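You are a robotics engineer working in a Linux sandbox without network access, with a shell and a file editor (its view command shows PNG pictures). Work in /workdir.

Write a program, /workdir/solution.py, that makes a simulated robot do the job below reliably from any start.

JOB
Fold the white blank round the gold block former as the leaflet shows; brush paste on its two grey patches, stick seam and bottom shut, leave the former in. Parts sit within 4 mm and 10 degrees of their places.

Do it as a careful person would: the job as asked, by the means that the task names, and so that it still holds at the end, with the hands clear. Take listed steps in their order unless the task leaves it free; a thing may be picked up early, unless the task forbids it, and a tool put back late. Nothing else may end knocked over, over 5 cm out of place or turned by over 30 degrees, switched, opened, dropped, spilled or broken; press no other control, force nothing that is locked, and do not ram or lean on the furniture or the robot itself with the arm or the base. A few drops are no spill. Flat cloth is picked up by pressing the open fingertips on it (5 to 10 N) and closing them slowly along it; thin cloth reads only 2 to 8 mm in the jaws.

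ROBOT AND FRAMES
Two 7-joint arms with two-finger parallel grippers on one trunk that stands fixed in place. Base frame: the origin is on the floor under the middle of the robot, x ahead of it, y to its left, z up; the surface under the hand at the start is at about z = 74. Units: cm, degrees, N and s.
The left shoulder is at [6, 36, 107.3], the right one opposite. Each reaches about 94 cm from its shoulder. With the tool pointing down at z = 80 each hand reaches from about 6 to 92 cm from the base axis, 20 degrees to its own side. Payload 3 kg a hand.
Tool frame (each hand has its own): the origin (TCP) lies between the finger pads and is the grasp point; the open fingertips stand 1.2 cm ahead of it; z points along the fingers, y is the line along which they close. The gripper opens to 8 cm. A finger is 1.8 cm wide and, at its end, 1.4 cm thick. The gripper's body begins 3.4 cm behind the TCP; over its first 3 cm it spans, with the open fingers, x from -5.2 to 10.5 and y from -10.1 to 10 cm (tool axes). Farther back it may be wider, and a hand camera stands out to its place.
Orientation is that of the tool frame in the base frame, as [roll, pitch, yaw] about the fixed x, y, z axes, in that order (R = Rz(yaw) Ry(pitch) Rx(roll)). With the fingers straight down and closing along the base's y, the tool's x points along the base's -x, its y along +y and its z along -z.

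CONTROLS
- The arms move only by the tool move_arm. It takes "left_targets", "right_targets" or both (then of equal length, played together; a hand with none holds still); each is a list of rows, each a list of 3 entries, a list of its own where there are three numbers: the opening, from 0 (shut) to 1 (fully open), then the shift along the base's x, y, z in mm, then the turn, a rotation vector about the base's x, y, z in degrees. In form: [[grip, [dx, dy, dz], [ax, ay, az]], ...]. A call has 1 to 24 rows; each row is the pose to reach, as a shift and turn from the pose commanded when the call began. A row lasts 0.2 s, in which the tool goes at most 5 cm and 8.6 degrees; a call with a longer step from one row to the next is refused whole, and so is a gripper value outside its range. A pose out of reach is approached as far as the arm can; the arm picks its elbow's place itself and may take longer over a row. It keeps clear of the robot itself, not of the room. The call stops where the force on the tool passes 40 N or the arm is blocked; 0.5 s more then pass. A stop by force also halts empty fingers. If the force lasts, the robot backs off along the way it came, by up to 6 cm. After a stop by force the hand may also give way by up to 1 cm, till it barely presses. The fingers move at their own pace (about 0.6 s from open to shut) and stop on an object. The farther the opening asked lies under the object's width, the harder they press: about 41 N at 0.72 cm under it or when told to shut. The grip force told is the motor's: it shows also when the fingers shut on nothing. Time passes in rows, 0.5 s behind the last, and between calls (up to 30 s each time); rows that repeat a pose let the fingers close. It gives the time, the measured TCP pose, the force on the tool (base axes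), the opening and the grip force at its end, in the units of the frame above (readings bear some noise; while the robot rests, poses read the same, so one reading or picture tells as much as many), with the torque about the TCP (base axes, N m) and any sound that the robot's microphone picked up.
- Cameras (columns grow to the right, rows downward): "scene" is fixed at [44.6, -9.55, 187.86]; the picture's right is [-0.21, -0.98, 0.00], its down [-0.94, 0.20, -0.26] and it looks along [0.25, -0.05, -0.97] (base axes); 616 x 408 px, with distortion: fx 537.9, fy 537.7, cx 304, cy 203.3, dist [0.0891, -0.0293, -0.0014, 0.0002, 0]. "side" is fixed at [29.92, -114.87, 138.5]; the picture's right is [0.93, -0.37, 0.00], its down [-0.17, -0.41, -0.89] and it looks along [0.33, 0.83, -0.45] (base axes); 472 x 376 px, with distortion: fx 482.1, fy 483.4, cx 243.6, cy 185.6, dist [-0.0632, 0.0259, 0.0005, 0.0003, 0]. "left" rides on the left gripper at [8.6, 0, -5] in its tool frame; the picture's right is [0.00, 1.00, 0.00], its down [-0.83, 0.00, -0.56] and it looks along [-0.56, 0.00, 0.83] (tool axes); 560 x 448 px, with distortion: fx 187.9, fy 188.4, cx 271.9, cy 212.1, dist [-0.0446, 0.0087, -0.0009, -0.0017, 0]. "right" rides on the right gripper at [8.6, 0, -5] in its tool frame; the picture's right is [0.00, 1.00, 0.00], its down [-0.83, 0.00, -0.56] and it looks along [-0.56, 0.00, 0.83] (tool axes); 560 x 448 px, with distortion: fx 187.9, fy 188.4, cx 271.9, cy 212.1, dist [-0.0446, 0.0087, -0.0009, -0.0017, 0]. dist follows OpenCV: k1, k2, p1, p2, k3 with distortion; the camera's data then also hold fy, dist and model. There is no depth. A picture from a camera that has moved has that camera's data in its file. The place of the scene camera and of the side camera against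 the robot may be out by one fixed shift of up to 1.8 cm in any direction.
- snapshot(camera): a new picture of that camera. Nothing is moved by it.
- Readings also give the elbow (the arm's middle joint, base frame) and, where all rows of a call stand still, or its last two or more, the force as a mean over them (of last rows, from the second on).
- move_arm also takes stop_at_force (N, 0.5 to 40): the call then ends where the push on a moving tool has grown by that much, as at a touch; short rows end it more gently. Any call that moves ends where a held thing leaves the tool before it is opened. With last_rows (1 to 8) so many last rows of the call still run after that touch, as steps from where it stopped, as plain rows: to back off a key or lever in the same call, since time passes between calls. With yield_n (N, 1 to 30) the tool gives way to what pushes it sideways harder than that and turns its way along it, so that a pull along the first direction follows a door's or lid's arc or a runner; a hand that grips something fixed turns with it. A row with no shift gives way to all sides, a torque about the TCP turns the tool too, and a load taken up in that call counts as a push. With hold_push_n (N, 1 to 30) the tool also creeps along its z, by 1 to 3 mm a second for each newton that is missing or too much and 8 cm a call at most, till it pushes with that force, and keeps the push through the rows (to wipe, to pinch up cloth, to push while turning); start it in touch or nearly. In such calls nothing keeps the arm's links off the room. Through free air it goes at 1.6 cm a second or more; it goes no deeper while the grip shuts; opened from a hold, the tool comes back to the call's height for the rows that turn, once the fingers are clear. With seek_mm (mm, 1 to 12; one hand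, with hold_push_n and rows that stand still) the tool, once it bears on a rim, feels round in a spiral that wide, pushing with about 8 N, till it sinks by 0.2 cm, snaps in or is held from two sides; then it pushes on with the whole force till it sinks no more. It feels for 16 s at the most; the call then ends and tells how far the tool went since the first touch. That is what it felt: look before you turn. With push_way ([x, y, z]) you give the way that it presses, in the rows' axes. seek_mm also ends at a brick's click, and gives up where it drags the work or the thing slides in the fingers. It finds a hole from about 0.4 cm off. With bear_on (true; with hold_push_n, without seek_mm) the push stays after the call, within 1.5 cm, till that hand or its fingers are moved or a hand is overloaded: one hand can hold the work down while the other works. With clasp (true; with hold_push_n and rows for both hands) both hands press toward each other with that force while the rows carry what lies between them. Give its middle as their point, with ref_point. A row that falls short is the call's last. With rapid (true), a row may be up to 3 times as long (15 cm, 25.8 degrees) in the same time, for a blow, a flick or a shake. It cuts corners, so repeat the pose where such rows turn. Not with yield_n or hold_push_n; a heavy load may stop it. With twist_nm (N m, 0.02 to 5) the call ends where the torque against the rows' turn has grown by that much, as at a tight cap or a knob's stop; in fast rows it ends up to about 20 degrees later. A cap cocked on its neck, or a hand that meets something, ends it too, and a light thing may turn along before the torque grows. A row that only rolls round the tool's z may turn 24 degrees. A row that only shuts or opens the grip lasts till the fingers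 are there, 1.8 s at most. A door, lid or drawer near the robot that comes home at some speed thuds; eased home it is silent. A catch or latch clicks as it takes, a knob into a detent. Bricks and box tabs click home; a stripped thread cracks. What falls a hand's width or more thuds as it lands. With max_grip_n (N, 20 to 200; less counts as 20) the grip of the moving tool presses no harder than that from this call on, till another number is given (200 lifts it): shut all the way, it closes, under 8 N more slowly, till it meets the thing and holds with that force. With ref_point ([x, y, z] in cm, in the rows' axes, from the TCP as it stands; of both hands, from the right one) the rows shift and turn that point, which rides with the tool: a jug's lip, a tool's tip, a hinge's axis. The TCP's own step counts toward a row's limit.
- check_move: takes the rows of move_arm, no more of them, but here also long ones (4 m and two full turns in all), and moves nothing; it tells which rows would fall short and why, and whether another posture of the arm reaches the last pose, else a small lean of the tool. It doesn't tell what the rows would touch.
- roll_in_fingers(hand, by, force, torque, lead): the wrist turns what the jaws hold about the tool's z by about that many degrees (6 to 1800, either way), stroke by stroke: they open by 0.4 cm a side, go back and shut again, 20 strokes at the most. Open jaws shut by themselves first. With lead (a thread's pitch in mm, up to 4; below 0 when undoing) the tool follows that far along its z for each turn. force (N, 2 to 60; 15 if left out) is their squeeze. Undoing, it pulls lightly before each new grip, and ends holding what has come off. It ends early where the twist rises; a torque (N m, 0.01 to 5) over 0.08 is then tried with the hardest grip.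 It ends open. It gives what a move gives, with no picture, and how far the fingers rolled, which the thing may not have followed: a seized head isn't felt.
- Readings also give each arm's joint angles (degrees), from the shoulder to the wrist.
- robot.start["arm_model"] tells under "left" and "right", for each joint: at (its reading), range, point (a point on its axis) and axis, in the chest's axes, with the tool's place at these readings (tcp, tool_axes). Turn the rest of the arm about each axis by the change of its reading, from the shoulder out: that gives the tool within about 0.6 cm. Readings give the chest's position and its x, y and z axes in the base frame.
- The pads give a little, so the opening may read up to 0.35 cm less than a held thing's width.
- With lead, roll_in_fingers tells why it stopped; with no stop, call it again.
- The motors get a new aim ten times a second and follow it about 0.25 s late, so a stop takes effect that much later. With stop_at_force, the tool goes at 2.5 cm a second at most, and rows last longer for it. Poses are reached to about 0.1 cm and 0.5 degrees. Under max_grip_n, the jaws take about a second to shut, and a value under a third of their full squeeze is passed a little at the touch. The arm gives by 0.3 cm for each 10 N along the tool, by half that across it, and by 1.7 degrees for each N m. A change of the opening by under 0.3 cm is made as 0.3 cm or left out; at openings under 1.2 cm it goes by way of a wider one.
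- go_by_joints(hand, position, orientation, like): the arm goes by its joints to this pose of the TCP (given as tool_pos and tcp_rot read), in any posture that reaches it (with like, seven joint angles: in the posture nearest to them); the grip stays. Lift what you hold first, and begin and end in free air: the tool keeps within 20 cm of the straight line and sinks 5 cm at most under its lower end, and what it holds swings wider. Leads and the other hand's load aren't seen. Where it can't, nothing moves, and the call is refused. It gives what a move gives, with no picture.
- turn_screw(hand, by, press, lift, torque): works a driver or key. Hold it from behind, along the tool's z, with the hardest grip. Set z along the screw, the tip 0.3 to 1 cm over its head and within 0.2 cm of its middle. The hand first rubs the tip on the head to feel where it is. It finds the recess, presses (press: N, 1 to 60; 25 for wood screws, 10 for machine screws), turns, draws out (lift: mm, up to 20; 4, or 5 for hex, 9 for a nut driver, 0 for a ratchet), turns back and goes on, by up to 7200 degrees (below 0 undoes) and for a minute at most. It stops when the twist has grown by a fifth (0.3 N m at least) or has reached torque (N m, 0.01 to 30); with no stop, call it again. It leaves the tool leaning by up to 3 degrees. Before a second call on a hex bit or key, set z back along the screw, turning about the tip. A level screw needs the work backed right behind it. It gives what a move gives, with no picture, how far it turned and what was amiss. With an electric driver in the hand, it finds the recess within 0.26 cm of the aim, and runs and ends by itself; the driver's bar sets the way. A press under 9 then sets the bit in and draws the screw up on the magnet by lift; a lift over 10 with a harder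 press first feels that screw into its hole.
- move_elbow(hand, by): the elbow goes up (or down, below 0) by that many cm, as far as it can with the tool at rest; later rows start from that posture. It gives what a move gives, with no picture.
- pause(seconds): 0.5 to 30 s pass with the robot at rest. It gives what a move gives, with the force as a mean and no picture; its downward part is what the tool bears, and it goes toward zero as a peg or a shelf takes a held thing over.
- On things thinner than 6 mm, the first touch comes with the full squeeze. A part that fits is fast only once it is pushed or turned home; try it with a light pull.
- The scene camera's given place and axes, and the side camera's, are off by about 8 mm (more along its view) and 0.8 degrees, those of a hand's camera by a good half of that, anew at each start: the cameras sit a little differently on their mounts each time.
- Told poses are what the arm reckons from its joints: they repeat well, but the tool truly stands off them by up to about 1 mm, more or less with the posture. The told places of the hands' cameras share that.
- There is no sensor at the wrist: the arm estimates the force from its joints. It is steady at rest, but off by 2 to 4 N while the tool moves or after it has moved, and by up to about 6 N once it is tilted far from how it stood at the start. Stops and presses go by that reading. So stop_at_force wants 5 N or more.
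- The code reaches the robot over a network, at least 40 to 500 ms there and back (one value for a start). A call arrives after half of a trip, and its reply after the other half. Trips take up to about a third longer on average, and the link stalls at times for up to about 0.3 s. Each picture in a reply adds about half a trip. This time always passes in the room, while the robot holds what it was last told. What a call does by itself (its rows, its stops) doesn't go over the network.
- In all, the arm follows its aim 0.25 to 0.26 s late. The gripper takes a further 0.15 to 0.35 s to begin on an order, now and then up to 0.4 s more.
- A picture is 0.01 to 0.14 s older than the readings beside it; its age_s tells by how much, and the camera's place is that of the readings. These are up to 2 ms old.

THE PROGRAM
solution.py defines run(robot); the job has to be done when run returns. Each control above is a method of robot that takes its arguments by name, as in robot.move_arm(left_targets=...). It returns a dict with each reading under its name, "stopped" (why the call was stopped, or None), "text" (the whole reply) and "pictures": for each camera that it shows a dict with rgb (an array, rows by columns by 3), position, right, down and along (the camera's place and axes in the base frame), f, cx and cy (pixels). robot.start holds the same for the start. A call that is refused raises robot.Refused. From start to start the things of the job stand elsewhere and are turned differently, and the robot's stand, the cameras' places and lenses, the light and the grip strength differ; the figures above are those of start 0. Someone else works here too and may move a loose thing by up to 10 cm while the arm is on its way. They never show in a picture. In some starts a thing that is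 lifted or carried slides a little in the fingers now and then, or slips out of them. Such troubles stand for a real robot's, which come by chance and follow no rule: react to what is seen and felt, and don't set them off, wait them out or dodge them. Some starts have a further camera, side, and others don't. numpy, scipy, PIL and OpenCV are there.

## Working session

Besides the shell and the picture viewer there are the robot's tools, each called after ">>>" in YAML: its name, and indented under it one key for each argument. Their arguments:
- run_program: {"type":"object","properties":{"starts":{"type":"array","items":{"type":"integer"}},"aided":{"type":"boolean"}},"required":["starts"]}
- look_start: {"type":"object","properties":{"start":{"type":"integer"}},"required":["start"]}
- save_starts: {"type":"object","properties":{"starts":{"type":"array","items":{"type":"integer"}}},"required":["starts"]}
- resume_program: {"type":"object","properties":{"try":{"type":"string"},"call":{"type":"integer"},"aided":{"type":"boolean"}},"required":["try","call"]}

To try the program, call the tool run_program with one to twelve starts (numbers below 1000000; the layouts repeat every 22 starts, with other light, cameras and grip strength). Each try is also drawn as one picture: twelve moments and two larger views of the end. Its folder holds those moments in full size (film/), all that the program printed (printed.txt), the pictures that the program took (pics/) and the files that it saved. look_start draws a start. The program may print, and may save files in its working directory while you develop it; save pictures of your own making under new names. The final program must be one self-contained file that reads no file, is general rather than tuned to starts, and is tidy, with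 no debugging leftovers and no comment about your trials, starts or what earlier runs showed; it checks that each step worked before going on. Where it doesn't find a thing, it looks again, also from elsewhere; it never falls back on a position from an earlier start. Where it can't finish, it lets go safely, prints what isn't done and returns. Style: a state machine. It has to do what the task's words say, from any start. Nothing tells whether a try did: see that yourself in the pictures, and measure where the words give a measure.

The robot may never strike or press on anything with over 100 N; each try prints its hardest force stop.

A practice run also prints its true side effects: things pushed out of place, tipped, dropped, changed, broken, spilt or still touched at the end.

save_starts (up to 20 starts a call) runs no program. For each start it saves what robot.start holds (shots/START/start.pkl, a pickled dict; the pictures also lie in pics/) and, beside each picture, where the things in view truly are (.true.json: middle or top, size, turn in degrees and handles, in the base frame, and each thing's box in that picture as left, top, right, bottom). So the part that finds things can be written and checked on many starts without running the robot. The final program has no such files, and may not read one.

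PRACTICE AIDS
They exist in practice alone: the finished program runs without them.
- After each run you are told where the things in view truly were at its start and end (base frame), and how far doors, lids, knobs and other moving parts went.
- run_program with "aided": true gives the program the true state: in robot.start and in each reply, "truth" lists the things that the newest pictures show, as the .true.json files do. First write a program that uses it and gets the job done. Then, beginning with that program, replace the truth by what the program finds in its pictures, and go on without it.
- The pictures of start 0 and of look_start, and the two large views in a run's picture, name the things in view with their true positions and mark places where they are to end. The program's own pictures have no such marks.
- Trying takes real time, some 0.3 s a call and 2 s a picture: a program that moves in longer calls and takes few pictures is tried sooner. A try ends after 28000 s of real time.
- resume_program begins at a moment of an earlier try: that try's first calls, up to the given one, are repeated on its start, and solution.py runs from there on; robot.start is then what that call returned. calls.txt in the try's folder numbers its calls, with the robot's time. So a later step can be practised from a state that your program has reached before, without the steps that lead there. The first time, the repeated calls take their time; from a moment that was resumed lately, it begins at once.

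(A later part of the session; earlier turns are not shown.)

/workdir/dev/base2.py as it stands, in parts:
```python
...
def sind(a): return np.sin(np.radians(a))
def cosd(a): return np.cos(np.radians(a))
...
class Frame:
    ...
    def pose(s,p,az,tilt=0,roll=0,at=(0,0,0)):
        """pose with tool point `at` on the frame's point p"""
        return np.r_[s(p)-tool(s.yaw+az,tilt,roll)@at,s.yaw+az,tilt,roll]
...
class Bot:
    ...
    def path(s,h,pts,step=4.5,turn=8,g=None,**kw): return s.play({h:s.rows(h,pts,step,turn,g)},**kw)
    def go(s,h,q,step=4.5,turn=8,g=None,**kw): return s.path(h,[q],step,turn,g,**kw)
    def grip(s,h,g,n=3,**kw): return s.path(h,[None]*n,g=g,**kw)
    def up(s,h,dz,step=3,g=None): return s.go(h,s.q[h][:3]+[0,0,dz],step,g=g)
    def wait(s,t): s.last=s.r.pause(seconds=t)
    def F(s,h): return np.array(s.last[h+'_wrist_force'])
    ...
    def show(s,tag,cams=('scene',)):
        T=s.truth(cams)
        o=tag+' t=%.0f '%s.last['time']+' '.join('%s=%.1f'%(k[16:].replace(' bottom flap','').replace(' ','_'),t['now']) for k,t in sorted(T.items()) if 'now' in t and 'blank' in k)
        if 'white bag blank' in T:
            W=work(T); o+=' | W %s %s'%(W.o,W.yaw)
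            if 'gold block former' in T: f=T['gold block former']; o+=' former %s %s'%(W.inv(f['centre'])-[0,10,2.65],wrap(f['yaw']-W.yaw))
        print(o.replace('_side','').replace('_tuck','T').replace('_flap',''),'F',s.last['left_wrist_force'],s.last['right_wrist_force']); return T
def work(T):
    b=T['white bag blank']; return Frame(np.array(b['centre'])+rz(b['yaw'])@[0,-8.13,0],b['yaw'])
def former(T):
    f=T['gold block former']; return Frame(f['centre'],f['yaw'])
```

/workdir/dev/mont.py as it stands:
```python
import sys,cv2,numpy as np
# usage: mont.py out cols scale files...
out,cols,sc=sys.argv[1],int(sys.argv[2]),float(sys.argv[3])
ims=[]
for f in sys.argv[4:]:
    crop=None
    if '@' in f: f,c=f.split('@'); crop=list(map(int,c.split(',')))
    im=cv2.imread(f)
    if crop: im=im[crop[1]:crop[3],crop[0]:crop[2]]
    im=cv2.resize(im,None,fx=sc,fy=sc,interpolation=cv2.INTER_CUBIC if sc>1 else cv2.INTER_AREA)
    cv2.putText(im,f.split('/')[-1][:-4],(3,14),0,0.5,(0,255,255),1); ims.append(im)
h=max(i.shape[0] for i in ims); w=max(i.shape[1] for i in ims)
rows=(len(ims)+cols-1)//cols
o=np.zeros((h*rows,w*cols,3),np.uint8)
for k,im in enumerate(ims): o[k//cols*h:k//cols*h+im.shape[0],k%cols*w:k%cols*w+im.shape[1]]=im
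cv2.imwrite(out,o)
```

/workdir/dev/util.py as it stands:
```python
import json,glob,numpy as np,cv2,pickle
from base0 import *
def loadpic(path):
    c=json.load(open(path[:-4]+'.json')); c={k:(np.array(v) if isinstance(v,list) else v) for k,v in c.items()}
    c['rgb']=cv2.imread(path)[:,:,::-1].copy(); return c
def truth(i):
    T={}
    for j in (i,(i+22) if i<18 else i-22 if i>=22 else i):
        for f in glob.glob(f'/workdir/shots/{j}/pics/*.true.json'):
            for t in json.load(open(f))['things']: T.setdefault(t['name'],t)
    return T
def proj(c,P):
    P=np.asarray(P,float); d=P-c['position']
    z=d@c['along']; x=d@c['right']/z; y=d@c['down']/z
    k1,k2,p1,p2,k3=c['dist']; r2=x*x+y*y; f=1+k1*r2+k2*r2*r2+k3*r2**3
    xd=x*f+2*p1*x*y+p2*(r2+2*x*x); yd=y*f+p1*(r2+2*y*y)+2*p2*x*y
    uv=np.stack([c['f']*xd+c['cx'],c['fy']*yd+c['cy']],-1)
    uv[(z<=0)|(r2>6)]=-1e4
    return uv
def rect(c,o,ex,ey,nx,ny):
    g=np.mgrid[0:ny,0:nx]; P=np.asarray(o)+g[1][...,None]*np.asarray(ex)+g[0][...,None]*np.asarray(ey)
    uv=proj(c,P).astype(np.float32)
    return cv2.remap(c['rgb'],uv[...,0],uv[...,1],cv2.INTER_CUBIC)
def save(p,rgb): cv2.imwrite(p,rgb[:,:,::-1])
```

>>> run_program:
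  starts: [11]
  aided: true

```text
start 11: the program ran to its end; ended at 64 s after 57 calls; force stops 0; side effects: block former is still touched; picture: runs/012_start11/film.png
truly, at the start (base frame, cm): white bag blank middle [74.3, -5.7, 74.0], turned -79.0 degrees; gold block former middle [65.6, 22.0, 76.6], turned 167.0 degrees; paste pot brush middle [63.9, -36.9, 80.8], turned -103.0 degrees; white bag blank inner bottom flap middle [67.9, -22.7, 76.0], turned to 21.5 degrees (shut 90.0, open 0.0); press board middle [65.8, 49.2, 74.8], turned -90.0 degrees; white bag blank right tuck middle [66.8, -15.1, 74.8], turned to 24.0 degrees (shut 90.0, open 0.0); blue banded bundle middle [79.5, 41.2, 75.1], turned -90.0 degrees; paste pot middle [63.9, -36.9, 77.1], turned -103.0 degrees; white bag blank outer bottom flap middle [64.7, -7.6, 74.9], turned to 25.5 degrees (shut 90.0, open 0.0); white bag blank seam flap middle [72.6, 5.7, 75.9], turned to 22.0 degrees (shut 90.0, open 0.0); white bag blank left tuck middle [63.8, -0.1, 75.2], turned to 24.0 degrees (shut 90.0, open 0.0); red banded bundle middle [79.5, 49.2, 75.1], turned -90.0 degrees; white bag blank left side middle [73.0, 1.8, 74.6], turned to 11.0 degrees (shut 90.0, open 0.0); wing nut middle [89.6, 38.9, 76.0], turned 0.0 degrees; white bag blank front middle [77.4, -20.9, 75.4], turned to 8.0 degrees (shut 90.0, open 0.0); white bag blank right side middle [76.0, -13.4, 74.2], turned to 3.5 degrees (shut 90.0, open 0.0)
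truly, at the end (base frame, cm): white bag blank middle [68.2, -5.9, 74.0], turned -80.0 degrees; gold block former middle [70.7, -5.4, 76.8], turned -77.0 degrees; white bag blank left side middle [67.0, 1.8, 74.4], turned to 6.6 degrees (shut 90.0, open 0.0); white bag blank right side middle [69.7, -13.5, 74.2], turned to 2.9 degrees (shut 90.0, open 0.0); white bag blank seam flap middle [66.6, 5.7, 75.3], turned to 22.0 degrees (shut 90.0, open 0.0); white bag blank outer bottom flap middle [58.4, -7.6, 74.3], turned to 9.0 degrees (shut 90.0, open 0.0); white bag blank right tuck middle [60.5, -15.1, 74.8], turned to 24.0 degrees (shut 90.0, open 0.0); white bag blank left tuck middle [57.7, 0.0, 74.6], turned to 8.7 degrees (shut 90.0, open 0.0); white bag blank front middle [71.0, -21.1, 75.3], turned to 8.1 degrees (shut 90.0, open 0.0); white bag blank inner bottom flap middle [61.5, -22.7, 75.9], turned to 21.5 degrees (shut 90.0, open 0.0); leaflet middle [97.8, -7.5, 87.3], turned -98.0 degrees; paste pot brush middle [63.9, -36.9, 80.8], turned -103.0 degrees; paste pot middle [63.9, -36.9, 77.1], turned -103.0 degrees
truly, parts that move: white bag blank inner bottom flap turns from 90 (shut) to 0 (open) degrees: 21.5 at the start, 21.5 to 21.5 on the way, 21.5 at the end; white bag blank right tuck turns from 90 (shut) to 0 (open) degrees: 24 at the start, 24 to 24 on the way, 24 at the end; white bag blank outer bottom flap turns from 90 (shut) to 0 (open) degrees: 25.5 at the start, 0 to 25.5 on the way, 9 at the end; white bag blank seam flap turns from 90 (shut) to 0 (open) degrees: 22 at the start, 22 to 22 on the way, 22 at the end; white bag blank left tuck turns from 90 (shut) to 0 (open) degrees: 24 at the start, -0 to 24 on the way, 8.7 at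 the end; white bag blank left side turns from 90 (shut) to 0 (open) degrees: 11 at the start, 1 to 11 on the way, 6.6 at the end; white bag blank front turns from 90 (shut) to 0 (open) degrees: 8 at the start, 8 to 8.1 on the way, 8.1 at the end; white bag blank right side turns from 90 (shut) to 0 (open) degrees: 3.5 at the start, 2.9 to 3.7 on the way, 2.9 at the end
.7, -1.0]
  off left [-0.59  0.76  4.07 -3.2  -0.2   0.3 ]
  TEXT ['left hand out of reach, approached as far as the arm can: row 1 (row 1: the arm is stretched; short by 1.8 cm and 1.0 degrees)']
  off left [-0.63  0.64  3.4   0.   -0.2   0.1 ]
  TEXT ['left hand out of reach, approached as far as the arm can: row 6 (row 6: the arm is stretched; short by 0.4 cm and 0.0 degrees)']
 t=24 front=8.0 inner=21.5 left=1.2 leftT=-0.0 outer=0.0 right=3.6 rightT=24.0 seam=22.0 | W [62.88 -7.73 74.  ] -77.0 former [-1.12 -4.07  0.15] -2.0 F [-0.4, 0.3, -0.1] [-1.0, -2.4, -1.4]
drag (-8, 0) 0 0.15 1 3 got [-3.52 -0.13] 2.0 [ 1.1  0.3 -2.3] [-0.4  0.3 -0.1]
 t=30 front=8.0 inner=21.5 left=6.5 leftT=8.7 outer=9.0 right=3.6 rightT=24.0 seam=22.0 | W [54.88 -7.73 74.  ] -77.0 former [-0.01  0.29  0.05] 0.0 F [1.7, 1.4, 2.4] [-0.2, -2.2, -1.5]
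drag (-8, 0) 0 0.3 1 3 got [-8.  0.] 0.0 [-1.1  0.7  4.2] [1.7 1.4 2.4]
 t=36 front=8.0 inner=21.5 left=6.6 leftT=8.7 outer=9.0 right=3.6 rightT=24.0 seam=22.0 | W [54.78  0.17 74.  ] -77.0 former [0.01 0.39 0.05] 0.0 F [-0.6, -1.5, 0.9] [-0.5, -2.4, -1.3]
drag (0, 8) 0 0.15 1 3 got [-0.1  7.9] 0.0 [ 0.1  0.2 -0.7] [-0.6 -1.5  0.9]
 t=42 front=8.0 inner=21.5 left=6.6 leftT=8.7 outer=9.0 right=3.6 rightT=24.0 seam=22.0 | W [54.68 -7.83 74.  ] -77.0 former [0.08 0.27 0.05] 0.0 F [-1.6, 2.3, 3.4] [-0.3, -2.1, -1.4]
drag (0, -8) 0 0.15 1 3 got [-0.1 -8. ] 0.0 [-1.1  0.4 -1. ] [-1.6  2.3  3.4]
 t=48 front=8.1 inner=21.5 left=6.6 leftT=8.7 outer=9.0 right=3.6 rightT=24.0 seam=22.0 | W [ 57.06 -12.34  74.  ] -48.0 former [0.1  0.19 0.05] 1.0 F [0.6, 0.6, 0.8] [-0.7, -2.0, -1.4]
drag (0, 0) 30 0.15 1 3 got [-0.    0.06] 29.0 [ 0.5 -0.6 -1. ] [0.6 0.6 0.8]
 t=54 front=8.1 inner=21.5 left=6.6 leftT=8.7 outer=9.0 right=3.7 rightT=24.0 seam=22.0 | W [54.78 -7.73 74.  ] -77.0 former [0.06 0.17 0.05] -1.0 F [0.7, -0.6, 3.3] [-0.9, -2.2, -1.4]
drag (0, 0) -30 0.3 1 3 got [0.1  0.04] -29.0 [-2.1  0.6  2.5] [ 0.7 -0.6  3.3]
 t=59 front=8.1 inner=21.5 left=6.6 leftT=8.7 outer=9.0 right=3.7 rightT=24.0 seam=22.0 | W [54.93 -2.42 74.  ] -107.0 former [0.06 0.34 0.05] 0.0 F [0.8, -0.1, 0.4] [-0.6, -2.2, -1.4]
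drag (0, 0) -30 0.15 2 7 got [-0.04 -0.02] -30.0 [1.1 1.  0.4] [ 0.8 -0.1  0.4]
 t=64 front=8.1 inner=21.5 left=6.6 leftT=8.7 outer=9.0 right=3.1 rightT=24.0 seam=22.0 | W [60.19 -7.31 74.  ] -80.0 former [-0.06  0.68  0.15] 3.0 F [-0.6, -0.4, -1.7] [-0.1, -1.6, -0.3]
drag (6, 0) 30 0.15 2 7 got [ 5.56 -0.09] 27.0 [-1.3  0.7  0.7] [-0.6 -0.4 -1.7]
```

```bash
cd /workdir; cat dev/base2.py > solution.py; cat >> solution.py <<'E'
def run(robot):
    b=Bot(robot); T={t['name']:t for t in robot.start['truth']}
    W=work(T); F=former(T); h='right'
    b.go('left',[45,45,100])
    b.go(h,F.pose((0,0,12),-90),g=3.6)
    b.go(h,F(0,0,2.0),step=2); b.grip(h,0); b.up(h,8)
    b.go(h,W.pose((0,10.3,12),-90))
    b.go(h,W(0,10.3,5.5),step=2); b.go(h,W(0,10.3,4.5),step=.3)
    G=Frame([52,0,74],-90)
    b.go(h,G.pose((0,10.3,4.5),-90),step=1.5,turn=5)
    b.grip(h,3.6); b.up(h,12); b.go(h,[50,-35,95])
    T=b.show('placed'); W=work(T)
    h='left'; U=(0.9,0,1.2)
    P=lambda x,z,t=45:W.pose((x,8,z),0,t,at=U)
    b.go(h,P(-16,10),g=0); b.go(h,P(-15,1.6),step=2); b.go(h,P(-12.2,1.6),step=1)
    b.path(h,[P(-5-7.36*cosd(a),7.36*sind(a)) for a in range(15,97,5)],step=1)
    b.path(h,[P(-2.6,7.4),P(-2,6.85)],step=.5)
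    b.show('folded')
    for t in (0,20,40,60,120):
        b.go(h,P(-2,6.75),step=.5)
        while t>0: b.wait(min(t,30)); t-=30
        b.show('held')
        b.path(h,[P(-5,8.6),P(-9,8.6),P(-13,7)],step=1); b.wait(2); b.show('free')
        b.path(h,[P(-13,5),P(-5-7.36*cosd(40),7.36*sind(40))]+[P(-5-7.36*cosd(a),7.36*sind(a)) for a in range(45,97,5)]+[P(-2.6,7.4)],step=1)
E
```

```text
(no output)
```

>>> run_program:
  starts: [6]
  aided: true

```text
start 6: the program ran to its end; ended at 343 s after 58 calls; force stops 0; side effects: bag blank seam is still touched; picture: runs/013_start6/film.png
truly, at the start (base frame, cm): white bag blank middle [67.8, -21.5, 74.0], turned -91.0 degrees; gold block former middle [62.0, 8.7, 76.6], turned -32.0 degrees; white bag blank inner bottom flap middle [57.7, -36.7, 76.0], turned to 21.5 degrees (shut 90.0, open 0.0); white bag blank right tuck middle [58.4, -29.0, 74.8], turned to 24.0 degrees (shut 90.0, open 0.0); white bag blank outer bottom flap middle [57.9, -21.3, 74.9], turned to 25.5 degrees (shut 90.0, open 0.0); paste pot brush middle [64.0, -46.7, 80.8], turned -66.0 degrees; white bag blank left tuck middle [58.7, -13.7, 75.2], turned to 24.0 degrees (shut 90.0, open 0.0); white bag blank right side middle [67.7, -29.4, 74.2], turned to 3.6 degrees (shut 90.0, open 0.0); white bag blank front middle [67.5, -37.0, 75.4], turned to 8.1 degrees (shut 90.0, open 0.0); white bag blank seam flap middle [68.5, -10.0, 75.9], turned to 22.0 degrees (shut 90.0, open 0.0); paste pot middle [64.0, -46.7, 77.1], turned -66.0 degrees; white bag blank left side middle [68.1, -13.9, 74.6], turned to 11.0 degrees (shut 90.0, open 0.0); blue banded bundle middle [74.5, 31.2, 75.1], turned -90.0 degrees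; press board middle [60.8, 39.2, 74.8], turned -90.0 degrees; wing nut middle [84.6, 28.9, 76.0], turned 0.0 degrees; red banded bundle middle [74.5, 39.2, 75.1], turned -90.0 degrees
truly, at the end (base frame, cm): white bag blank middle [60.3, -1.6, 74.0], turned -87.0 degrees; gold block former middle [62.5, -1.9, 76.8], turned -87.0 degrees; white bag blank seam flap middle [60.6, 2.7, 80.7], turned to 32.5 degrees (shut 90.0, open 0.0); white bag blank left side middle [60.2, 3.4, 76.8], turned to 89.8 degrees (shut 90.0, open 0.0); white bag blank left tuck middle [50.9, 2.3, 76.8], turned to 24.0 degrees (shut 90.0, open 0.0); white bag blank outer bottom flap middle [50.5, -2.1, 74.8], turned to 25.5 degrees (shut 90.0, open 0.0); white bag blank right side middle [60.9, -9.4, 74.1], turned to 1.9 degrees (shut 90.0, open 0.0); white bag blank right tuck middle [51.6, -9.8, 74.7], turned to 24.0 degrees (shut 90.0, open 0.0); white bag blank front middle [61.2, -17.1, 75.1], turned to 8.1 degrees (shut 90.0, open 0.0); paste pot brush middle [64.0, -46.7, 80.8], turned -66.0 degrees; white bag blank inner bottom flap middle [51.5, -17.5, 75.7], turned to 21.5 degrees (shut 90.0, open 0.0); paste pot middle [64.0, -46.7, 77.1], turned -66.0 degrees; blue banded bundle middle [74.5, 31.2, 75.1], turned -90.0 degrees; wing nut middle [84.6, 28.9, 76.0], turned 0.0 degrees; press board middle [60.8, 39.2, 74.8], turned -90.0 degrees; red banded bundle middle [74.5, 39.2, 75.1], turned -90.0 degrees
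truly, parts that move: white bag blank inner bottom flap turns from 90 (shut) to 0 (open) degrees: 21.5 at the start, 21.5 to 21.5 on the way, 21.5 at the end; white bag blank right tuck turns from 90 (shut) to 0 (open) degrees: 24 at the start, 24 to 24 on the way, 24 at the end; white bag blank outer bottom flap turns from 90 (shut) to 0 (open) degrees: 25.5 at the start, 25.5 to 25.5 on the way, 25.5 at the end; white bag blank left tuck turns from 90 (shut) to 0 (open) degrees: 24 at the start, 24 to 24 on the way, 24 at the end; white bag blank right side turns from 90 (shut) to 0 (open) degrees: 3.6 at the start, 1.9 to 3.6 on the way, 1.9 at the end; white bag blank front turns from 90 (shut) to 0 (open) degrees: 8.1 at the start, 8.1 to 8.1 on the way, 8.1 at the end; white bag blank seam flap turns from 90 (shut) to 0 (open) degrees: 22 at the start, 22 to 56.9 on the way, 32.5 at the end; white bag blank left side turns from 90 (shut) to 0 (open) degrees: 11 at the start, 10.9 to 95.4 on the way, 89.8 at the end
placed t=26 front=8.1 inner=21.5 outer=25.5 right=3.6 rightT=24.0 seam=22.0 | W [51.97 -0.2  74.  ] -90.0 former [-0.3   0.23  0.05] 0.0 F [1.6, -0.3, 0.3] [-0.4, 0.0, -0.5]
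folded t=38 front=8.1 inner=21.5 left=92.4 leftT=24.0 outer=25.5 right=3.6 rightT=24.0 seam=56.5 | W [52.08 -1.83 74.  ] -87.0 former [0.22 0.32 0.05] 0.0 F [2.4, 0.8, 3.8] [0.1, -0.1, -0.8]
held t=39 front=8.1 inner=21.5 left=92.4 leftT=24.0 outer=25.5 right=3.6 rightT=24.0 seam=56.9 | W [52.08 -1.83 74.  ] -87.0 former [0.22 0.32 0.05] 0.0 F [2.7, 0.9, 3.5] [0.2, -0.2, -0.8]
free t=46 front=8.1 inner=21.5 left=48.4 leftT=24.0 outer=25.5 right=3.6 rightT=24.0 seam=28.7 | W [52.08 -1.83 74.  ] -87.0 former [0.22 0.32 0.05] 0.0 F [2.7, 1.2, -1.1] [0.1, 0.0, -0.9]
held t=72 front=8.1 inner=21.5 left=94.1 leftT=24.0 outer=25.5 right=3.6 rightT=24.0 seam=44.1 | W [52.18 -1.93 74.  ] -87.0 former [0.31 0.22 0.15] 0.0 F [2.9, 1.3, 3.6] [0.1, -0.1, -1.0]
free t=78 front=8.1 inner=21.5 left=53.4 leftT=24.0 outer=25.5 right=3.6 rightT=24.0 seam=28.7 | W [52.18 -1.93 74.  ] -87.0 former [0.31 0.22 0.15] 0.0 F [3.1, 1.5, -0.3] [-0.1, 0.1, -0.9]
held t=125 front=8.1 inner=21.5 left=94.7 leftT=24.0 outer=25.5 right=2.8 rightT=24.0 seam=41.2 | W [52.18 -1.93 74.  ] -87.0 former [0.41 0.31 0.15] 0.0 F [3.4, 0.9, -0.1] [-0.2, 0.2, -1.1]
free t=131 front=8.1 inner=21.5 left=53.9 leftT=24.0 outer=25.5 right=2.8 rightT=24.0 seam=28.7 | W [52.18 -1.93 74.  ] -87.0 former [0.41 0.31 0.15] 0.0 F [3.5, 1.0, -0.7] [0.1, 0.3, -1.1]
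held t=198 front=8.1 inner=21.5 left=95.3 leftT=24.0 outer=25.5 right=1.9 rightT=24.0 seam=39.9 | W [52.18 -1.93 74.  ] -87.0 former [0.51 0.31 0.15] 0.0 F [3.4, 1.5, 0.8] [0.3, 0.4, -1.0]
free t=204 front=8.1 inner=21.5 left=54.3 leftT=24.0 outer=25.5 right=1.9 rightT=24.0 seam=28.7 | W [52.18 -1.93 74.  ] -87.0 former [0.51 0.31 0.15] 0.0 F [2.6, 0.6, -1.1] [0.2, 0.4, -1.1]
held t=332 front=8.1 inner=21.5 left=95.4 leftT=24.0 outer=25.5 right=1.9 rightT=24.0 seam=39.0 | W [52.18 -2.03 74.  ] -87.0 former [0.41 0.31 0.15] 0.0 F [2.4, 1.5, -0.2] [0.0, 0.5, -1.2]
free t=338 front=8.1 inner=21.5 left=54.3 leftT=24.0 outer=25.5 right=1.9 rightT=24.0 seam=28.7 | W [52.18 -2.03 74.  ] -87.0 former [0.41 0.31 0.15] 0.0 F [2.7, -0.3, -1.0] [-0.1, 0.5, -1.2]
```

```bash
cd /workdir; cat dev/base2.py > solution.py; cat >> solution.py <<'E'
def run(robot):
    b=Bot(robot); T={t['name']:t for t in robot.start['truth']}
    W=work(T); F=former(T); h='right'; pot=Frame(T['paste pot']['centre'][:2]+[74],0)
    b.go('left',[45,45,100])
    b.go(h,F.pose((0,0,12),-90),g=3.6)
    b.go(h,F(0,0,2.0),step=2); b.grip(h,0); b.up(h,8)
    b.go(h,W.pose((0,10.3,12),-90))
    b.go(h,W(0,10.3,5.5),step=2); b.go(h,W(0,10.3,4.5),step=.3)
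    G=Frame([52,0,74],-90)
    b.go(h,G.pose((0,10.3,4.5),-90),step=1.5,turn=5)
    W=work(b.show('dragged',(h,)))
    b.up(h,.6); b.go(h,W.pose((0,10.35,5.1),-90)); b.go(h,W(0,10.35,4.65),step=.3)
    b.grip(h,3.6); b.up(h,16); b.go(h,pot.pose((0,0,20),180),g=4)
    W=work(b.show('placed'))
    b.go('left',W.pose((-2,8,16),0,30))
    b.go(h,pot(0,0,10),step=2); b.grip(h,0); b.go(h,pot(0,0,18),step=1.5)
    b.go(h,W(19.0,2.6,16)); b.go(h,W(19,2.6,8.8+2.6),step=2); b.go(h,W(19,2.6,8.8+1.75),step=.4)
    b.go(h,W(19,14.6,8.8+1.75),step=.6); b.up(h,7.5)
    b.show('seam pasted',('left',))
    b.go('left',W.pose((-20,8,20),0,30))
    b.go(h,pot(0,0,18)); b.go(h,pot(0,0,10),step=1.5); b.grip(h,0); b.go(h,pot(0,0,18),step=1.5)
    b.go(h,W(-1.2,-2.8,18)); b.go(h,W(-1.2,-2.8,8.8+2),step=2); b.go(h,W(-1.2,-2.8,8.8+.95),step=.3)
    b.show('touch',(h,))
    b.go(h,W(1.2,-2.8,8.8+.95),step=.3); b.up(h,8.3)
    b.show('bottom pasted',(h,))
    b.go(h,pot(0,0,18)); b.go(h,pot(0,0,10.05),step=1.5); b.grip(h,4); b.up(h,12)
    b.go(h,W.pose((20,8,16),180,45),g=8)
    b.show('brush back',('scene','left','right'))
    b.go('left',W.pose((-2,-2,12),0,30)); b.show('look',('left','right','side'))
E
```

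```text
(no output)
```

>>> run_program:
  starts: [6]
  aided: true

```text
start 6: the program ran to its end; ended at 82 s after 51 calls; force stops 6, the hardest at 120 N; side effects: none; picture: runs/014_start6/film.png
truly, at the start (base frame, cm): white bag blank middle [67.8, -21.5, 74.0], turned -91.0 degrees; gold block former middle [62.0, 8.7, 76.6], turned -32.0 degrees; white bag blank inner bottom flap middle [57.7, -36.7, 76.0], turned to 21.5 degrees (shut 90.0, open 0.0); white bag blank right tuck middle [58.4, -29.0, 74.8], turned to 24.0 degrees (shut 90.0, open 0.0); white bag blank outer bottom flap middle [57.9, -21.3, 74.9], turned to 25.5 degrees (shut 90.0, open 0.0); paste pot brush middle [64.0, -46.7, 80.8], turned -66.0 degrees; white bag blank left tuck middle [58.7, -13.7, 75.2], turned to 24.0 degrees (shut 90.0, open 0.0); white bag blank right side middle [67.7, -29.4, 74.2], turned to 3.6 degrees (shut 90.0, open 0.0); white bag blank front middle [67.5, -37.0, 75.4], turned to 8.1 degrees (shut 90.0, open 0.0); white bag blank seam flap middle [68.5, -10.0, 75.9], turned to 22.0 degrees (shut 90.0, open 0.0); paste pot middle [64.0, -46.7, 77.1], turned -66.0 degrees; white bag blank left side middle [68.1, -13.9, 74.6], turned to 11.0 degrees (shut 90.0, open 0.0); blue banded bundle middle [74.5, 31.2, 75.1], turned -90.0 degrees; press board middle [60.8, 39.2, 74.8], turned -90.0 degrees; wing nut middle [84.6, 28.9, 76.0], turned 0.0 degrees; red banded bundle middle [74.5, 39.2, 75.1], turned -90.0 degrees
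truly, at the end (base frame, cm): white bag blank middle [60.1, 0.0, 74.0], turned -91.0 degrees; gold block former middle [62.4, 0.0, 76.7], turned -91.0 degrees; white bag blank outer bottom flap middle [50.3, 0.1, 74.8], turned to 25.5 degrees (shut 90.0, open 0.0); white bag blank left tuck middle [50.9, 7.7, 75.2], turned to 24.0 degrees (shut 90.0, open 0.0); white bag blank right tuck middle [50.8, -7.6, 74.8], turned to 24.0 degrees (shut 90.0, open 0.0); white bag blank front middle [60.0, -15.5, 75.4], turned to 8.1 degrees (shut 90.0, open 0.0); white bag blank left side middle [60.3, 7.7, 74.6], turned to 11.0 degrees (shut 90.0, open 0.0); white bag blank inner bottom flap middle [50.3, -15.3, 76.0], turned to 21.5 degrees (shut 90.0, open 0.0); white bag blank seam flap middle [60.7, 11.5, 75.8], turned to 22.0 degrees (shut 90.0, open 0.0); white bag blank right side middle [60.1, -7.8, 74.2], turned to 3.6 degrees (shut 90.0, open 0.0); paste pot brush middle [64.0, -46.7, 80.8], turned -66.0 degrees; paste pot middle [64.0, -46.7, 77.1], turned -66.0 degrees; leaflet middle [94.5, -19.8, 87.3], turned -103.0 degrees; blue banded bundle middle [74.5, 31.2, 75.1], turned -90.0 degrees; press board middle [60.8, 39.2, 74.8], turned -90.0 degrees; wing nut middle [84.6, 28.9, 76.0], turned 0.0 degrees
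truly, parts that move: white bag blank inner bottom flap turns from 90 (shut) to 0 (open) degrees: 21.5 at the start, 21.5 to 21.5 on the way, 21.5 at the end; white bag blank right tuck turns from 90 (shut) to 0 (open) degrees: 24 at the start, 24 to 24 on the way, 24 at the end; white bag blank outer bottom flap turns from 90 (shut) to 0 (open) degrees: 25.5 at the start, 25.5 to 25.5 on the way, 25.5 at the end; white bag blank left tuck turns from 90 (shut) to 0 (open) degrees: 24 at the start, 24 to 24 on the way, 24 at the end; white bag blank right side turns from 90 (shut) to 0 (open) degrees: 3.6 at the start, 3.6 to 3.6 on the way, 3.6 at the end; white bag blank front turns from 90 (shut) to 0 (open) degrees: 8.1 at the start, 8.1 to 8.1 on the way, 8.1 at the end; white bag blank seam flap turns from 90 (shut) to 0 (open) degrees: 22 at the start, 22 to 22 on the way, 22 at the end; white bag blank left side turns from 90 (shut) to 0 (open) degrees: 11 at the start, 11 to 11 on the way, 11 at the end
dragged t=20 front=8.1 inner=21.5 left=11.0 leftT=24.0 outer=25.5 right=3.6 rightT=24.0 seam=22.0 | W [51.97  0.14 74.  ] -91.0 former [-0.14  0.33  0.05] 1.0 F [1.0, -0.4, 0.2] [0.6, -1.0, 2.3]
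  off right [-0.06  1.63 -0.26  0.4   0.1   1.4 ]
placed t=29 front=8.1 inner=21.5 right=3.6 rightT=24.0 seam=22.0 | W [51.97  0.14 74.  ] -91.0 former [-0.04  0.43  0.05] 0.0 F [-0.4, -0.5, 1.8] [-3.1, 35.1, -3.3]
  off right [ 0.08  1.47  9.45 -0.6  -1.    2.1 ]
  STOP stopped in row 2 (right hand): the force on the tool passed its limit 
  off right [ 0.2   1.16  0.74  0.6  -0.7   3.3 ]
seam pasted t=48 front=8.1 inner=21.5 left=11.0 leftT=24.0 outer=25.5 right=3.6 rightT=24.0 seam=22.0 | W [51.97  0.14 74.  ] -91.0 former [-0.04  0.43  0.05] 0.0 F [3.2, -0.1, -1.6] [0.6, 0.7, 0.0]
  off right [ 0.14  1.54 -0.03  0.4   0.4  -1.  ]
  STOP stopped in row 7 (right hand): the force on the tool passed its limit 
  off right [ 0.15  1.45  5.35  0.4  -0.2   1.3 ]
  STOP stopped in row 4 (right hand): the force on the tool passed its limit 
  off right [ 0.01  1.48 -1.14  1.2   0.7  -0.7 ]
  STOP stopped in row 3 (right hand): the force on the tool passed its limit 
touch t=63 front=8.1 inner=21.5 left=11.0 leftT=24.0 outer=25.5 right=3.6 rightT=24.0 seam=22.0 | W [51.97  0.14 74.  ] -91.0 former [-0.04  0.43  0.05] 0.0 F [1.4, 0.6, -1.4] [0.3, -2.0, 0.9]
bottom pasted t=66 front=8.1 inner=21.5 left=11.0 leftT=24.0 outer=25.5 right=3.6 rightT=24.0 seam=22.0 | W [51.97  0.14 74.  ] -91.0 former [-0.04  0.43  0.05] 0.0 F [1.1, -0.5, -0.6] [1.4, 0.8, -0.3]
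  off right [-0.49  1.45  0.   -0.2  -0.    0.1 ]
  STOP stopped in row 11 (right hand): the force on the tool passed its limit
  off right [-0.25  1.33  5.06  0.1  -0.    1.7 ]
  STOP stopped in row 4 (right hand): the force on the tool passed its limit 
brush back t=78 front=8.1 inner=21.5 left=11.0 leftT=24.0 outer=25.5 right=3.6 rightT=24.0 seam=22.0 | W [51.97  0.14 74.  ] -91.0 former [-0.04  0.43  0.05] 0.0 F [1.5, -0.5, 0.2] [0.5, -0.7, -1.2]
look t=81 front=8.1 inner=21.5 left=11.0 leftT=24.0 outer=25.5 right=3.6 rightT=24.0 seam=22.0 | W [51.97  0.14 74.  ] -91.0 former [-0.04  0.43  0.05] 0.0 F [2.2, 0.8, -1.2] [0.7, -0.5, -1.8]
```

View /workdir/runs/014_start6/film.png

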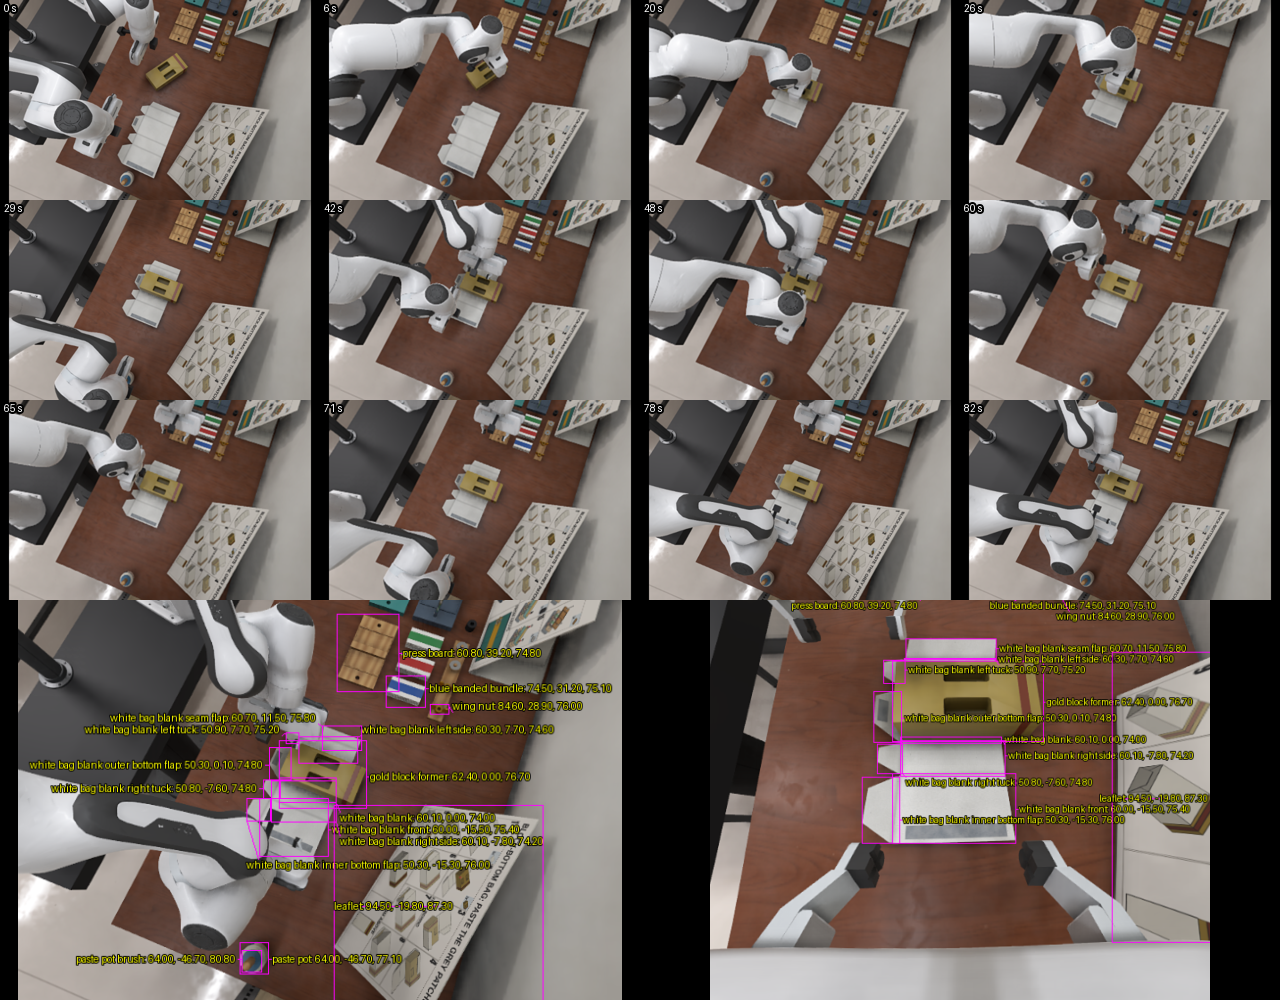

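```bash
cd /workdir; python3 - <<'E'
import sys; sys.path.insert(0,'dev')
from util import *
for i in range(22):
    T=truth(i); 
    bd=T.get('press board'); p=T.get('paste pot') or T.get('paste pot brush'); bl=T['white bag blank']; f=T['gold block former']
    if bd is None:
        bb=T['blue banded bundle']['centre']; P=np.array([bb[0]-13.7,bb[1]+8])
    else: P=np.array(bd['centre'][:2])
    r=lambda t: '%5.1f %5.1f'%(t['centre'][0]-P[0],t['centre'][1]-P[1]) if t else '    -     -'
    print(i,P,'pot',r(p),'blank',r(bl),bl['yaw'],'former',r(f),f['yaw'],'leaf',r(T.get('leaflet')),T.get('leaflet',{}).get('yaw'))
E
ls shots/*/pics/*side.png | tr '\n' ' '; python3 dev/mont.py pics/m.png 3 1.1 $(ls shots/{0,1,2,3,4,5,6,7,8,9,10,11,12,13,14,15}/pics/*side.png 2>/dev/null| head -6) shots/6/pics/*right.png shots/7/pics/*right.png shots/1/pics/*right.png
```

```text
0 [65.8 29.2] pot     -     - blank   1.4 -53.8 -131.0 former  15.6 -26.1 -22.0 leaf     -     - None
1 [50.8 49.2] pot   2.3 -83.9 blank   9.2 -56.4 97.0 former  -2.0 -25.2 59.0 leaf     -     - None
2 [65.8 34.2] pot  14.5 -83.1 blank   2.7 -55.4 -113.0 former   7.2 -33.0 95.0 leaf     -     - None
3 [70.8 44.2] pot   4.0 -82.3 blank   4.7 -53.9 -68.0 former   9.0 -29.1 117.0 leaf     -     - None
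4 [70.8 34.2] pot   4.3 -83.8 blank   3.2 -49.0 -110.0 former  16.2 -26.4 93.0 leaf     -     - None
5 [65.8 34.2] pot  -4.7 -82.2 blank   7.0 -64.2 158.0 former  15.7 -27.4 -157.0 leaf     -     - None
6 [60.8 39.2] pot   3.2 -85.9 blank   7.0 -60.7 -91.0 former   1.2 -30.5 -32.0 leaf     -     - None
7 [65.8 49.2] pot  19.6 -77.7 blank  -1.0 -54.8 -100.0 former  -3.9 -26.0 -103.0 leaf  32.1 -47.5 -104.0
8 [55.8 39.2] pot  14.1 -83.9 blank   9.8 -58.6 -175.0 former   6.6 -21.5 99.0 leaf     -     - None
9 [55.8 39.2] pot   0.8 -76.9 blank   0.0 -55.7 56.0 former   0.5 -27.8 -27.0 leaf  28.0 -59.4 -95.0
10 [55.8 49.2] pot  20.7 -80.6 blank  14.1 -49.4 91.0 former  -8.7 -35.2 -29.0 leaf  36.6 -59.7 -91.0
11 [65.8 49.2] pot  -1.9 -86.1 blank   8.5 -54.9 -79.0 former  -0.2 -27.2 167.0 leaf     -     - None
12 [60.8 44.2] pot   9.7 -83.5 blank   7.3 -56.0 -150.0 former  10.6 -30.2 -133.0 leaf     -     - None
13 [50.8 34.2] pot   2.9 -83.8 blank   8.8 -58.6 98.0 former  12.1 -30.1 72.0 leaf  36.3 -67.2 -85.0
14 [60.8 29.2] pot   5.9 -84.9 blank   0.4 -51.6 170.0 former   1.2 -25.0 -9.0 leaf     -     - None
15 [65.8 44.2] pot   7.5 -77.0 blank   4.5 -57.7 -159.0 former  10.5 -28.0 94.0 leaf     -     - None
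16 [55.8 44.2] pot   1.8 -75.6 blank   9.3 -57.7 87.0 former   0.0 -26.7 -86.0 leaf  37.3 -48.6 -90.0
17 [65.8 39.2] pot  -1.8 -81.5 blank   4.3 -63.5 -58.0 former   7.4 -27.4 18.0 leaf     -     - None
18 [65.8 39.2] pot  11.0 -83.5 blank   5.7 -57.8 -166.0 former  -7.2 -31.0 96.0 leaf     -     - None
19 [50.8 34.2] pot   7.7 -80.9 blank   1.4 -55.2 -125.0 former  20.1 -31.3 -83.0 leaf     -     - None
20 [65.8 29.2] pot  -3.5 -84.6 blank  11.5 -63.0 -92.0 former   3.2 -34.0 46.0 leaf     -     - None
21 [65.8 44.2] pot   8.4 -83.5 blank  13.1 -56.0 -90.0 former  -5.1 -39.7 103.0 leaf     -     - None
shots/0/pics/000_side.png shots/1/pics/000_side.png shots/10/pics/000_side.png shots/11/pics/000_side.png shots/12/pics/000_side.png shots/13/pics/000_side.png shots/14/pics/000_side.png shots/15/pics/000_side.png shots/16/pics/000_side.png shots/17/pics/000_side.png shots/18/pics/000_side.png shots/19/pics/000_side.png shots/2/pics/000_side.png shots/20/pics/000_side.png shots/21/pics/000_side.png shots/22/pics/000_side.png shots/23/pics/000_side.png shots/24/pics/000_side.png shots/25/pics/000_side.png shots/26/pics/000_side.png shots/27/pics/000_side.png shots/28/pics/000_side.png shots/29/pics/000_side.png shots/3/pics/000_side.png shots/30/pics/000_side.png shots/31/pics/000_side.png shots/32/pics/000_side.png shots/33/pics/000_side.png shots/34/pics/000_side.png shots/35/pics/000_side.png shots/36/pics/000_side.png shots/37/pics/000_side.png shots/38/pics/000_side.png shots/39/pics/000_side.png shots/4/pics/000_side.png shots/5/pics/000_side.png shots/6/pics/000_side.png shots/7/pics/000_side.png shots/8/pics/000_side.png shots/9/pics/000_side.png 
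```

View /workdir/pics/m.png

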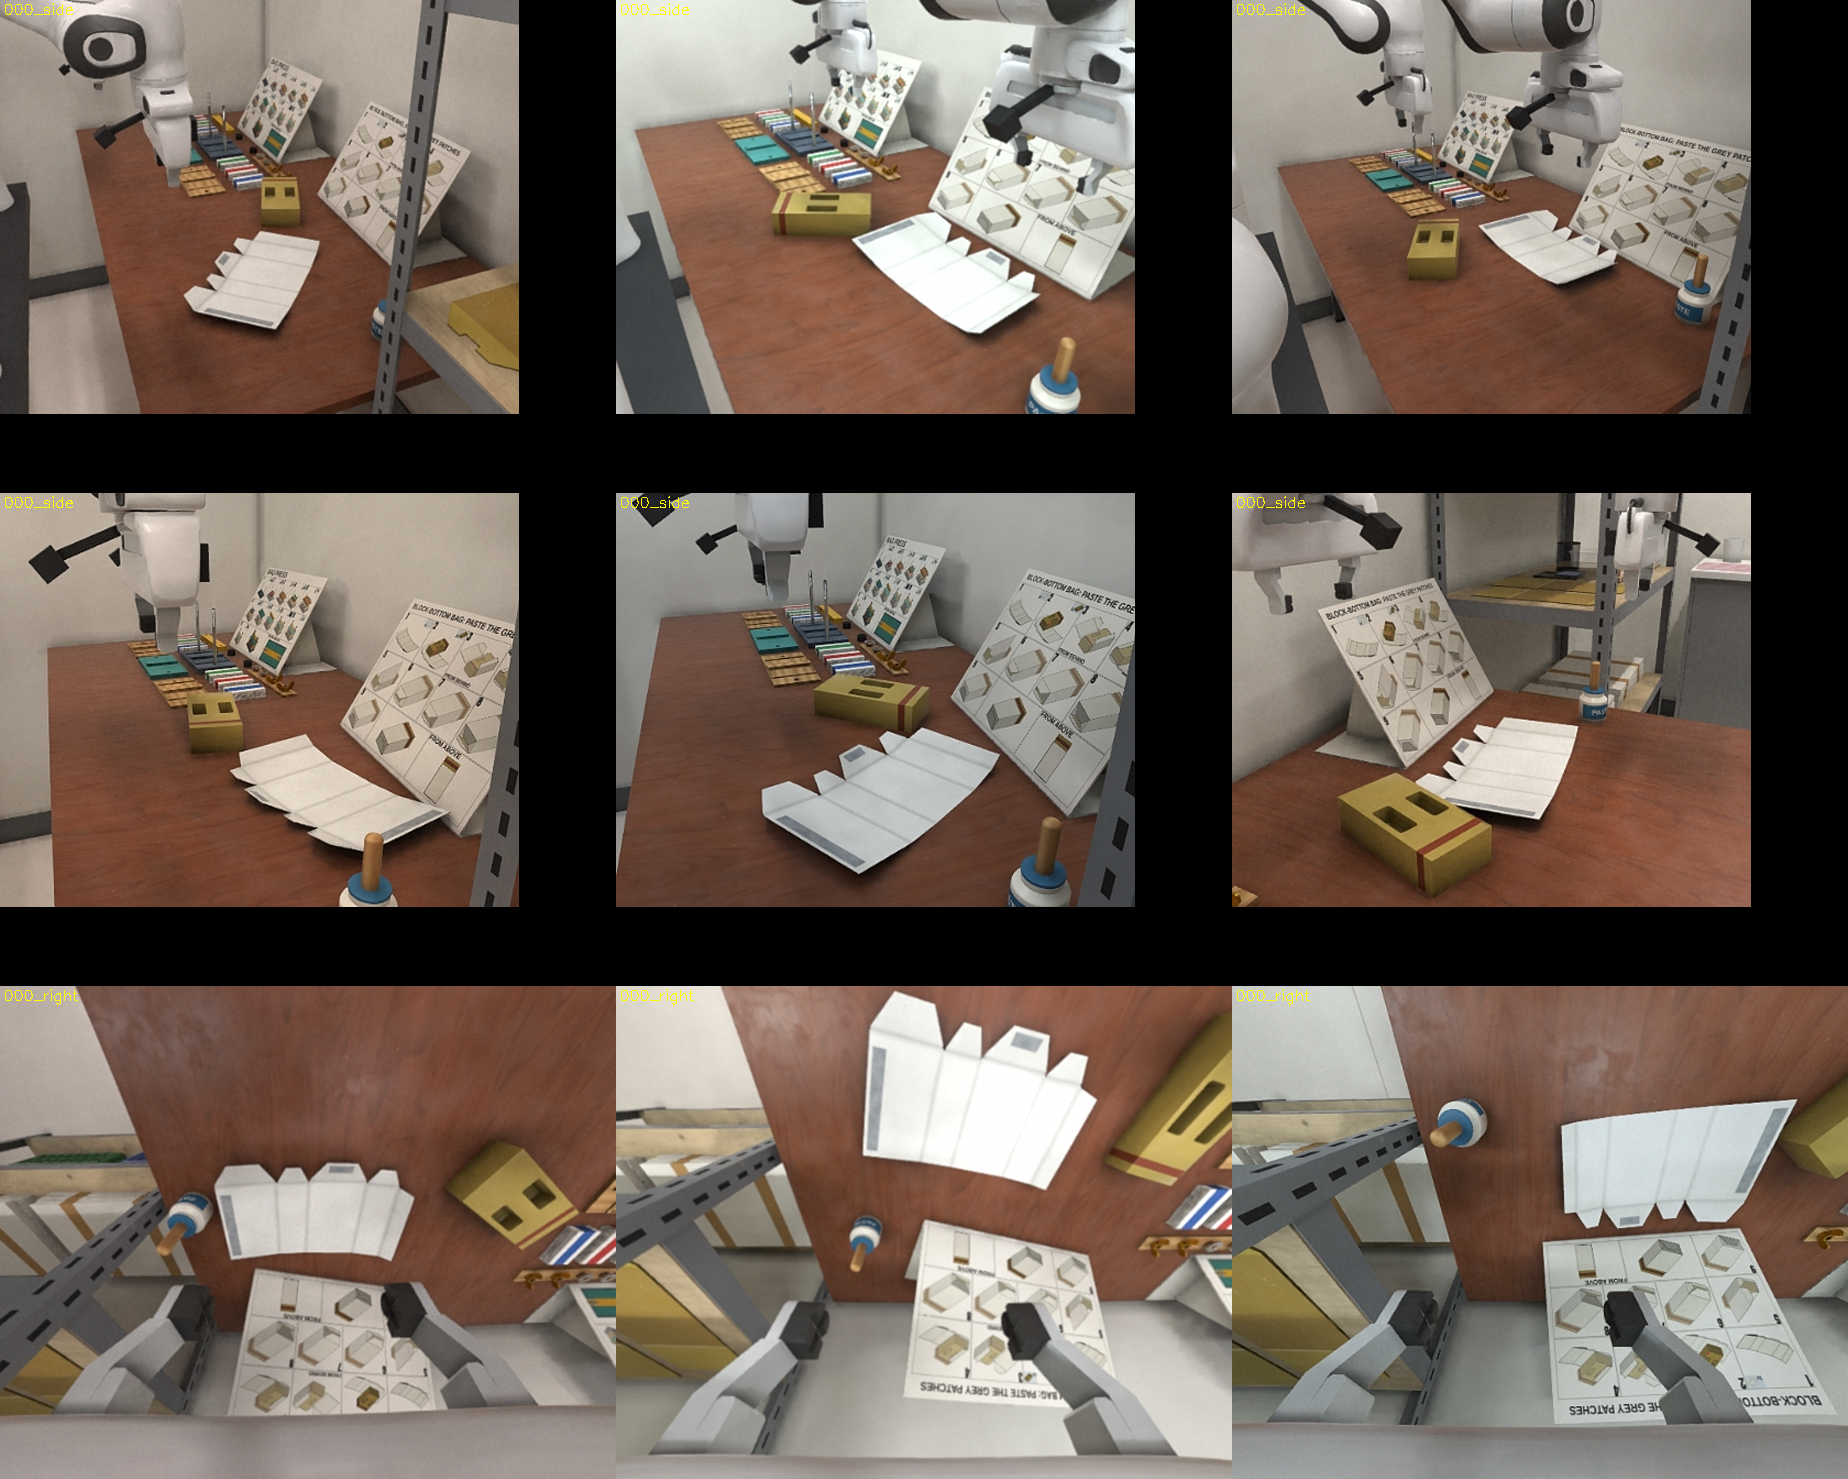

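```bash
cd /workdir; cat dev/base2.py > solution.py; cat >> solution.py <<'E'
def run(robot):
    b=Bot(robot); T={t['name']:t for t in robot.start['truth']}
    W=work(T); F=former(T); h='right'; pot=Frame(T['paste pot']['centre'][:2]+[74],0)
    b.go('left',[45,45,100])
    b.go(h,F.pose((0,0,12),-90),g=3.6)
    b.go(h,F(0,0,2.0),step=2); b.grip(h,0); b.up(h,8)
    b.go(h,W.pose((0,10.3,12),-90))
    b.go(h,W(0,10.3,5.5),step=2); b.go(h,W(0,10.3,4.5),step=.3)
    G=Frame([48,2,74],-90)
    b.go(h,G.pose((0,10.3,4.5),-90),step=1.5,turn=5)
    W=work(b.show('dragged',(h,)))
    b.up(h,.6); b.go(h,W.pose((0,10.35,5.1),-90)); b.go(h,W(0,10.35,4.65),step=.3)
    b.grip(h,3.6); b.up(h,16); b.go(h,pot.pose((0,12,20),95,-15),g=4); b.go(h,pot(0,0,20),step=2)
    W=work(b.show('placed'))
    b.go('left',W.pose((-8,8,16),0,45))
    b.go(h,pot(0,0,10),step=2); b.grip(h,0); b.go(h,pot(0,0,18),step=1.5); b.go(h,pot(0,12,18))
    b.go(h,W.pose((19.0,2.6,16),260,-15)); b.go(h,W(19,2.6,8.8+2.6),step=2); b.go(h,W(19,2.6,8.8+1.75),step=.4)
    b.go(h,W(19,14.6,8.8+1.75),step=.6); b.up(h,7.5)
    b.show('seam pasted',('left',))
    b.go('left',W.pose((-24,8,20),0,45))
    b.go(h,pot.pose((0,12,18),95,-15)); b.go(h,pot(0,0,18),step=2); b.go(h,pot(0,0,10),step=1.5); b.grip(h,0); b.go(h,pot(0,0,18),step=1.5); b.go(h,pot(0,12,18))
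    b.go(h,W.pose((-1.2,-2.8,18),260,-15)); b.go(h,W(-1.2,-2.8,8.8+2),step=2); b.go(h,W(-1.2,-2.8,8.8+.95),step=.3)
    b.show('touch',(h,))
    b.go(h,W(1.2,-2.8,8.8+.95),step=.3); b.up(h,8.3)
    b.show('bottom pasted',(h,))
    b.go(h,pot.pose((0,12,18),95,-15)); b.go(h,pot(0,0,18),step=2); b.go(h,pot(0,0,10.05),step=1.5); b.grip(h,4); b.up(h,12); b.go(h,pot(0,12,22))
    b.go(h,W.pose((14,8,12),180,45),g=8)
    b.go('left',W.pose((-8,-2,12),0,30)); b.show('look',('left','right','scene'))
E
```

```text
(no output)
```

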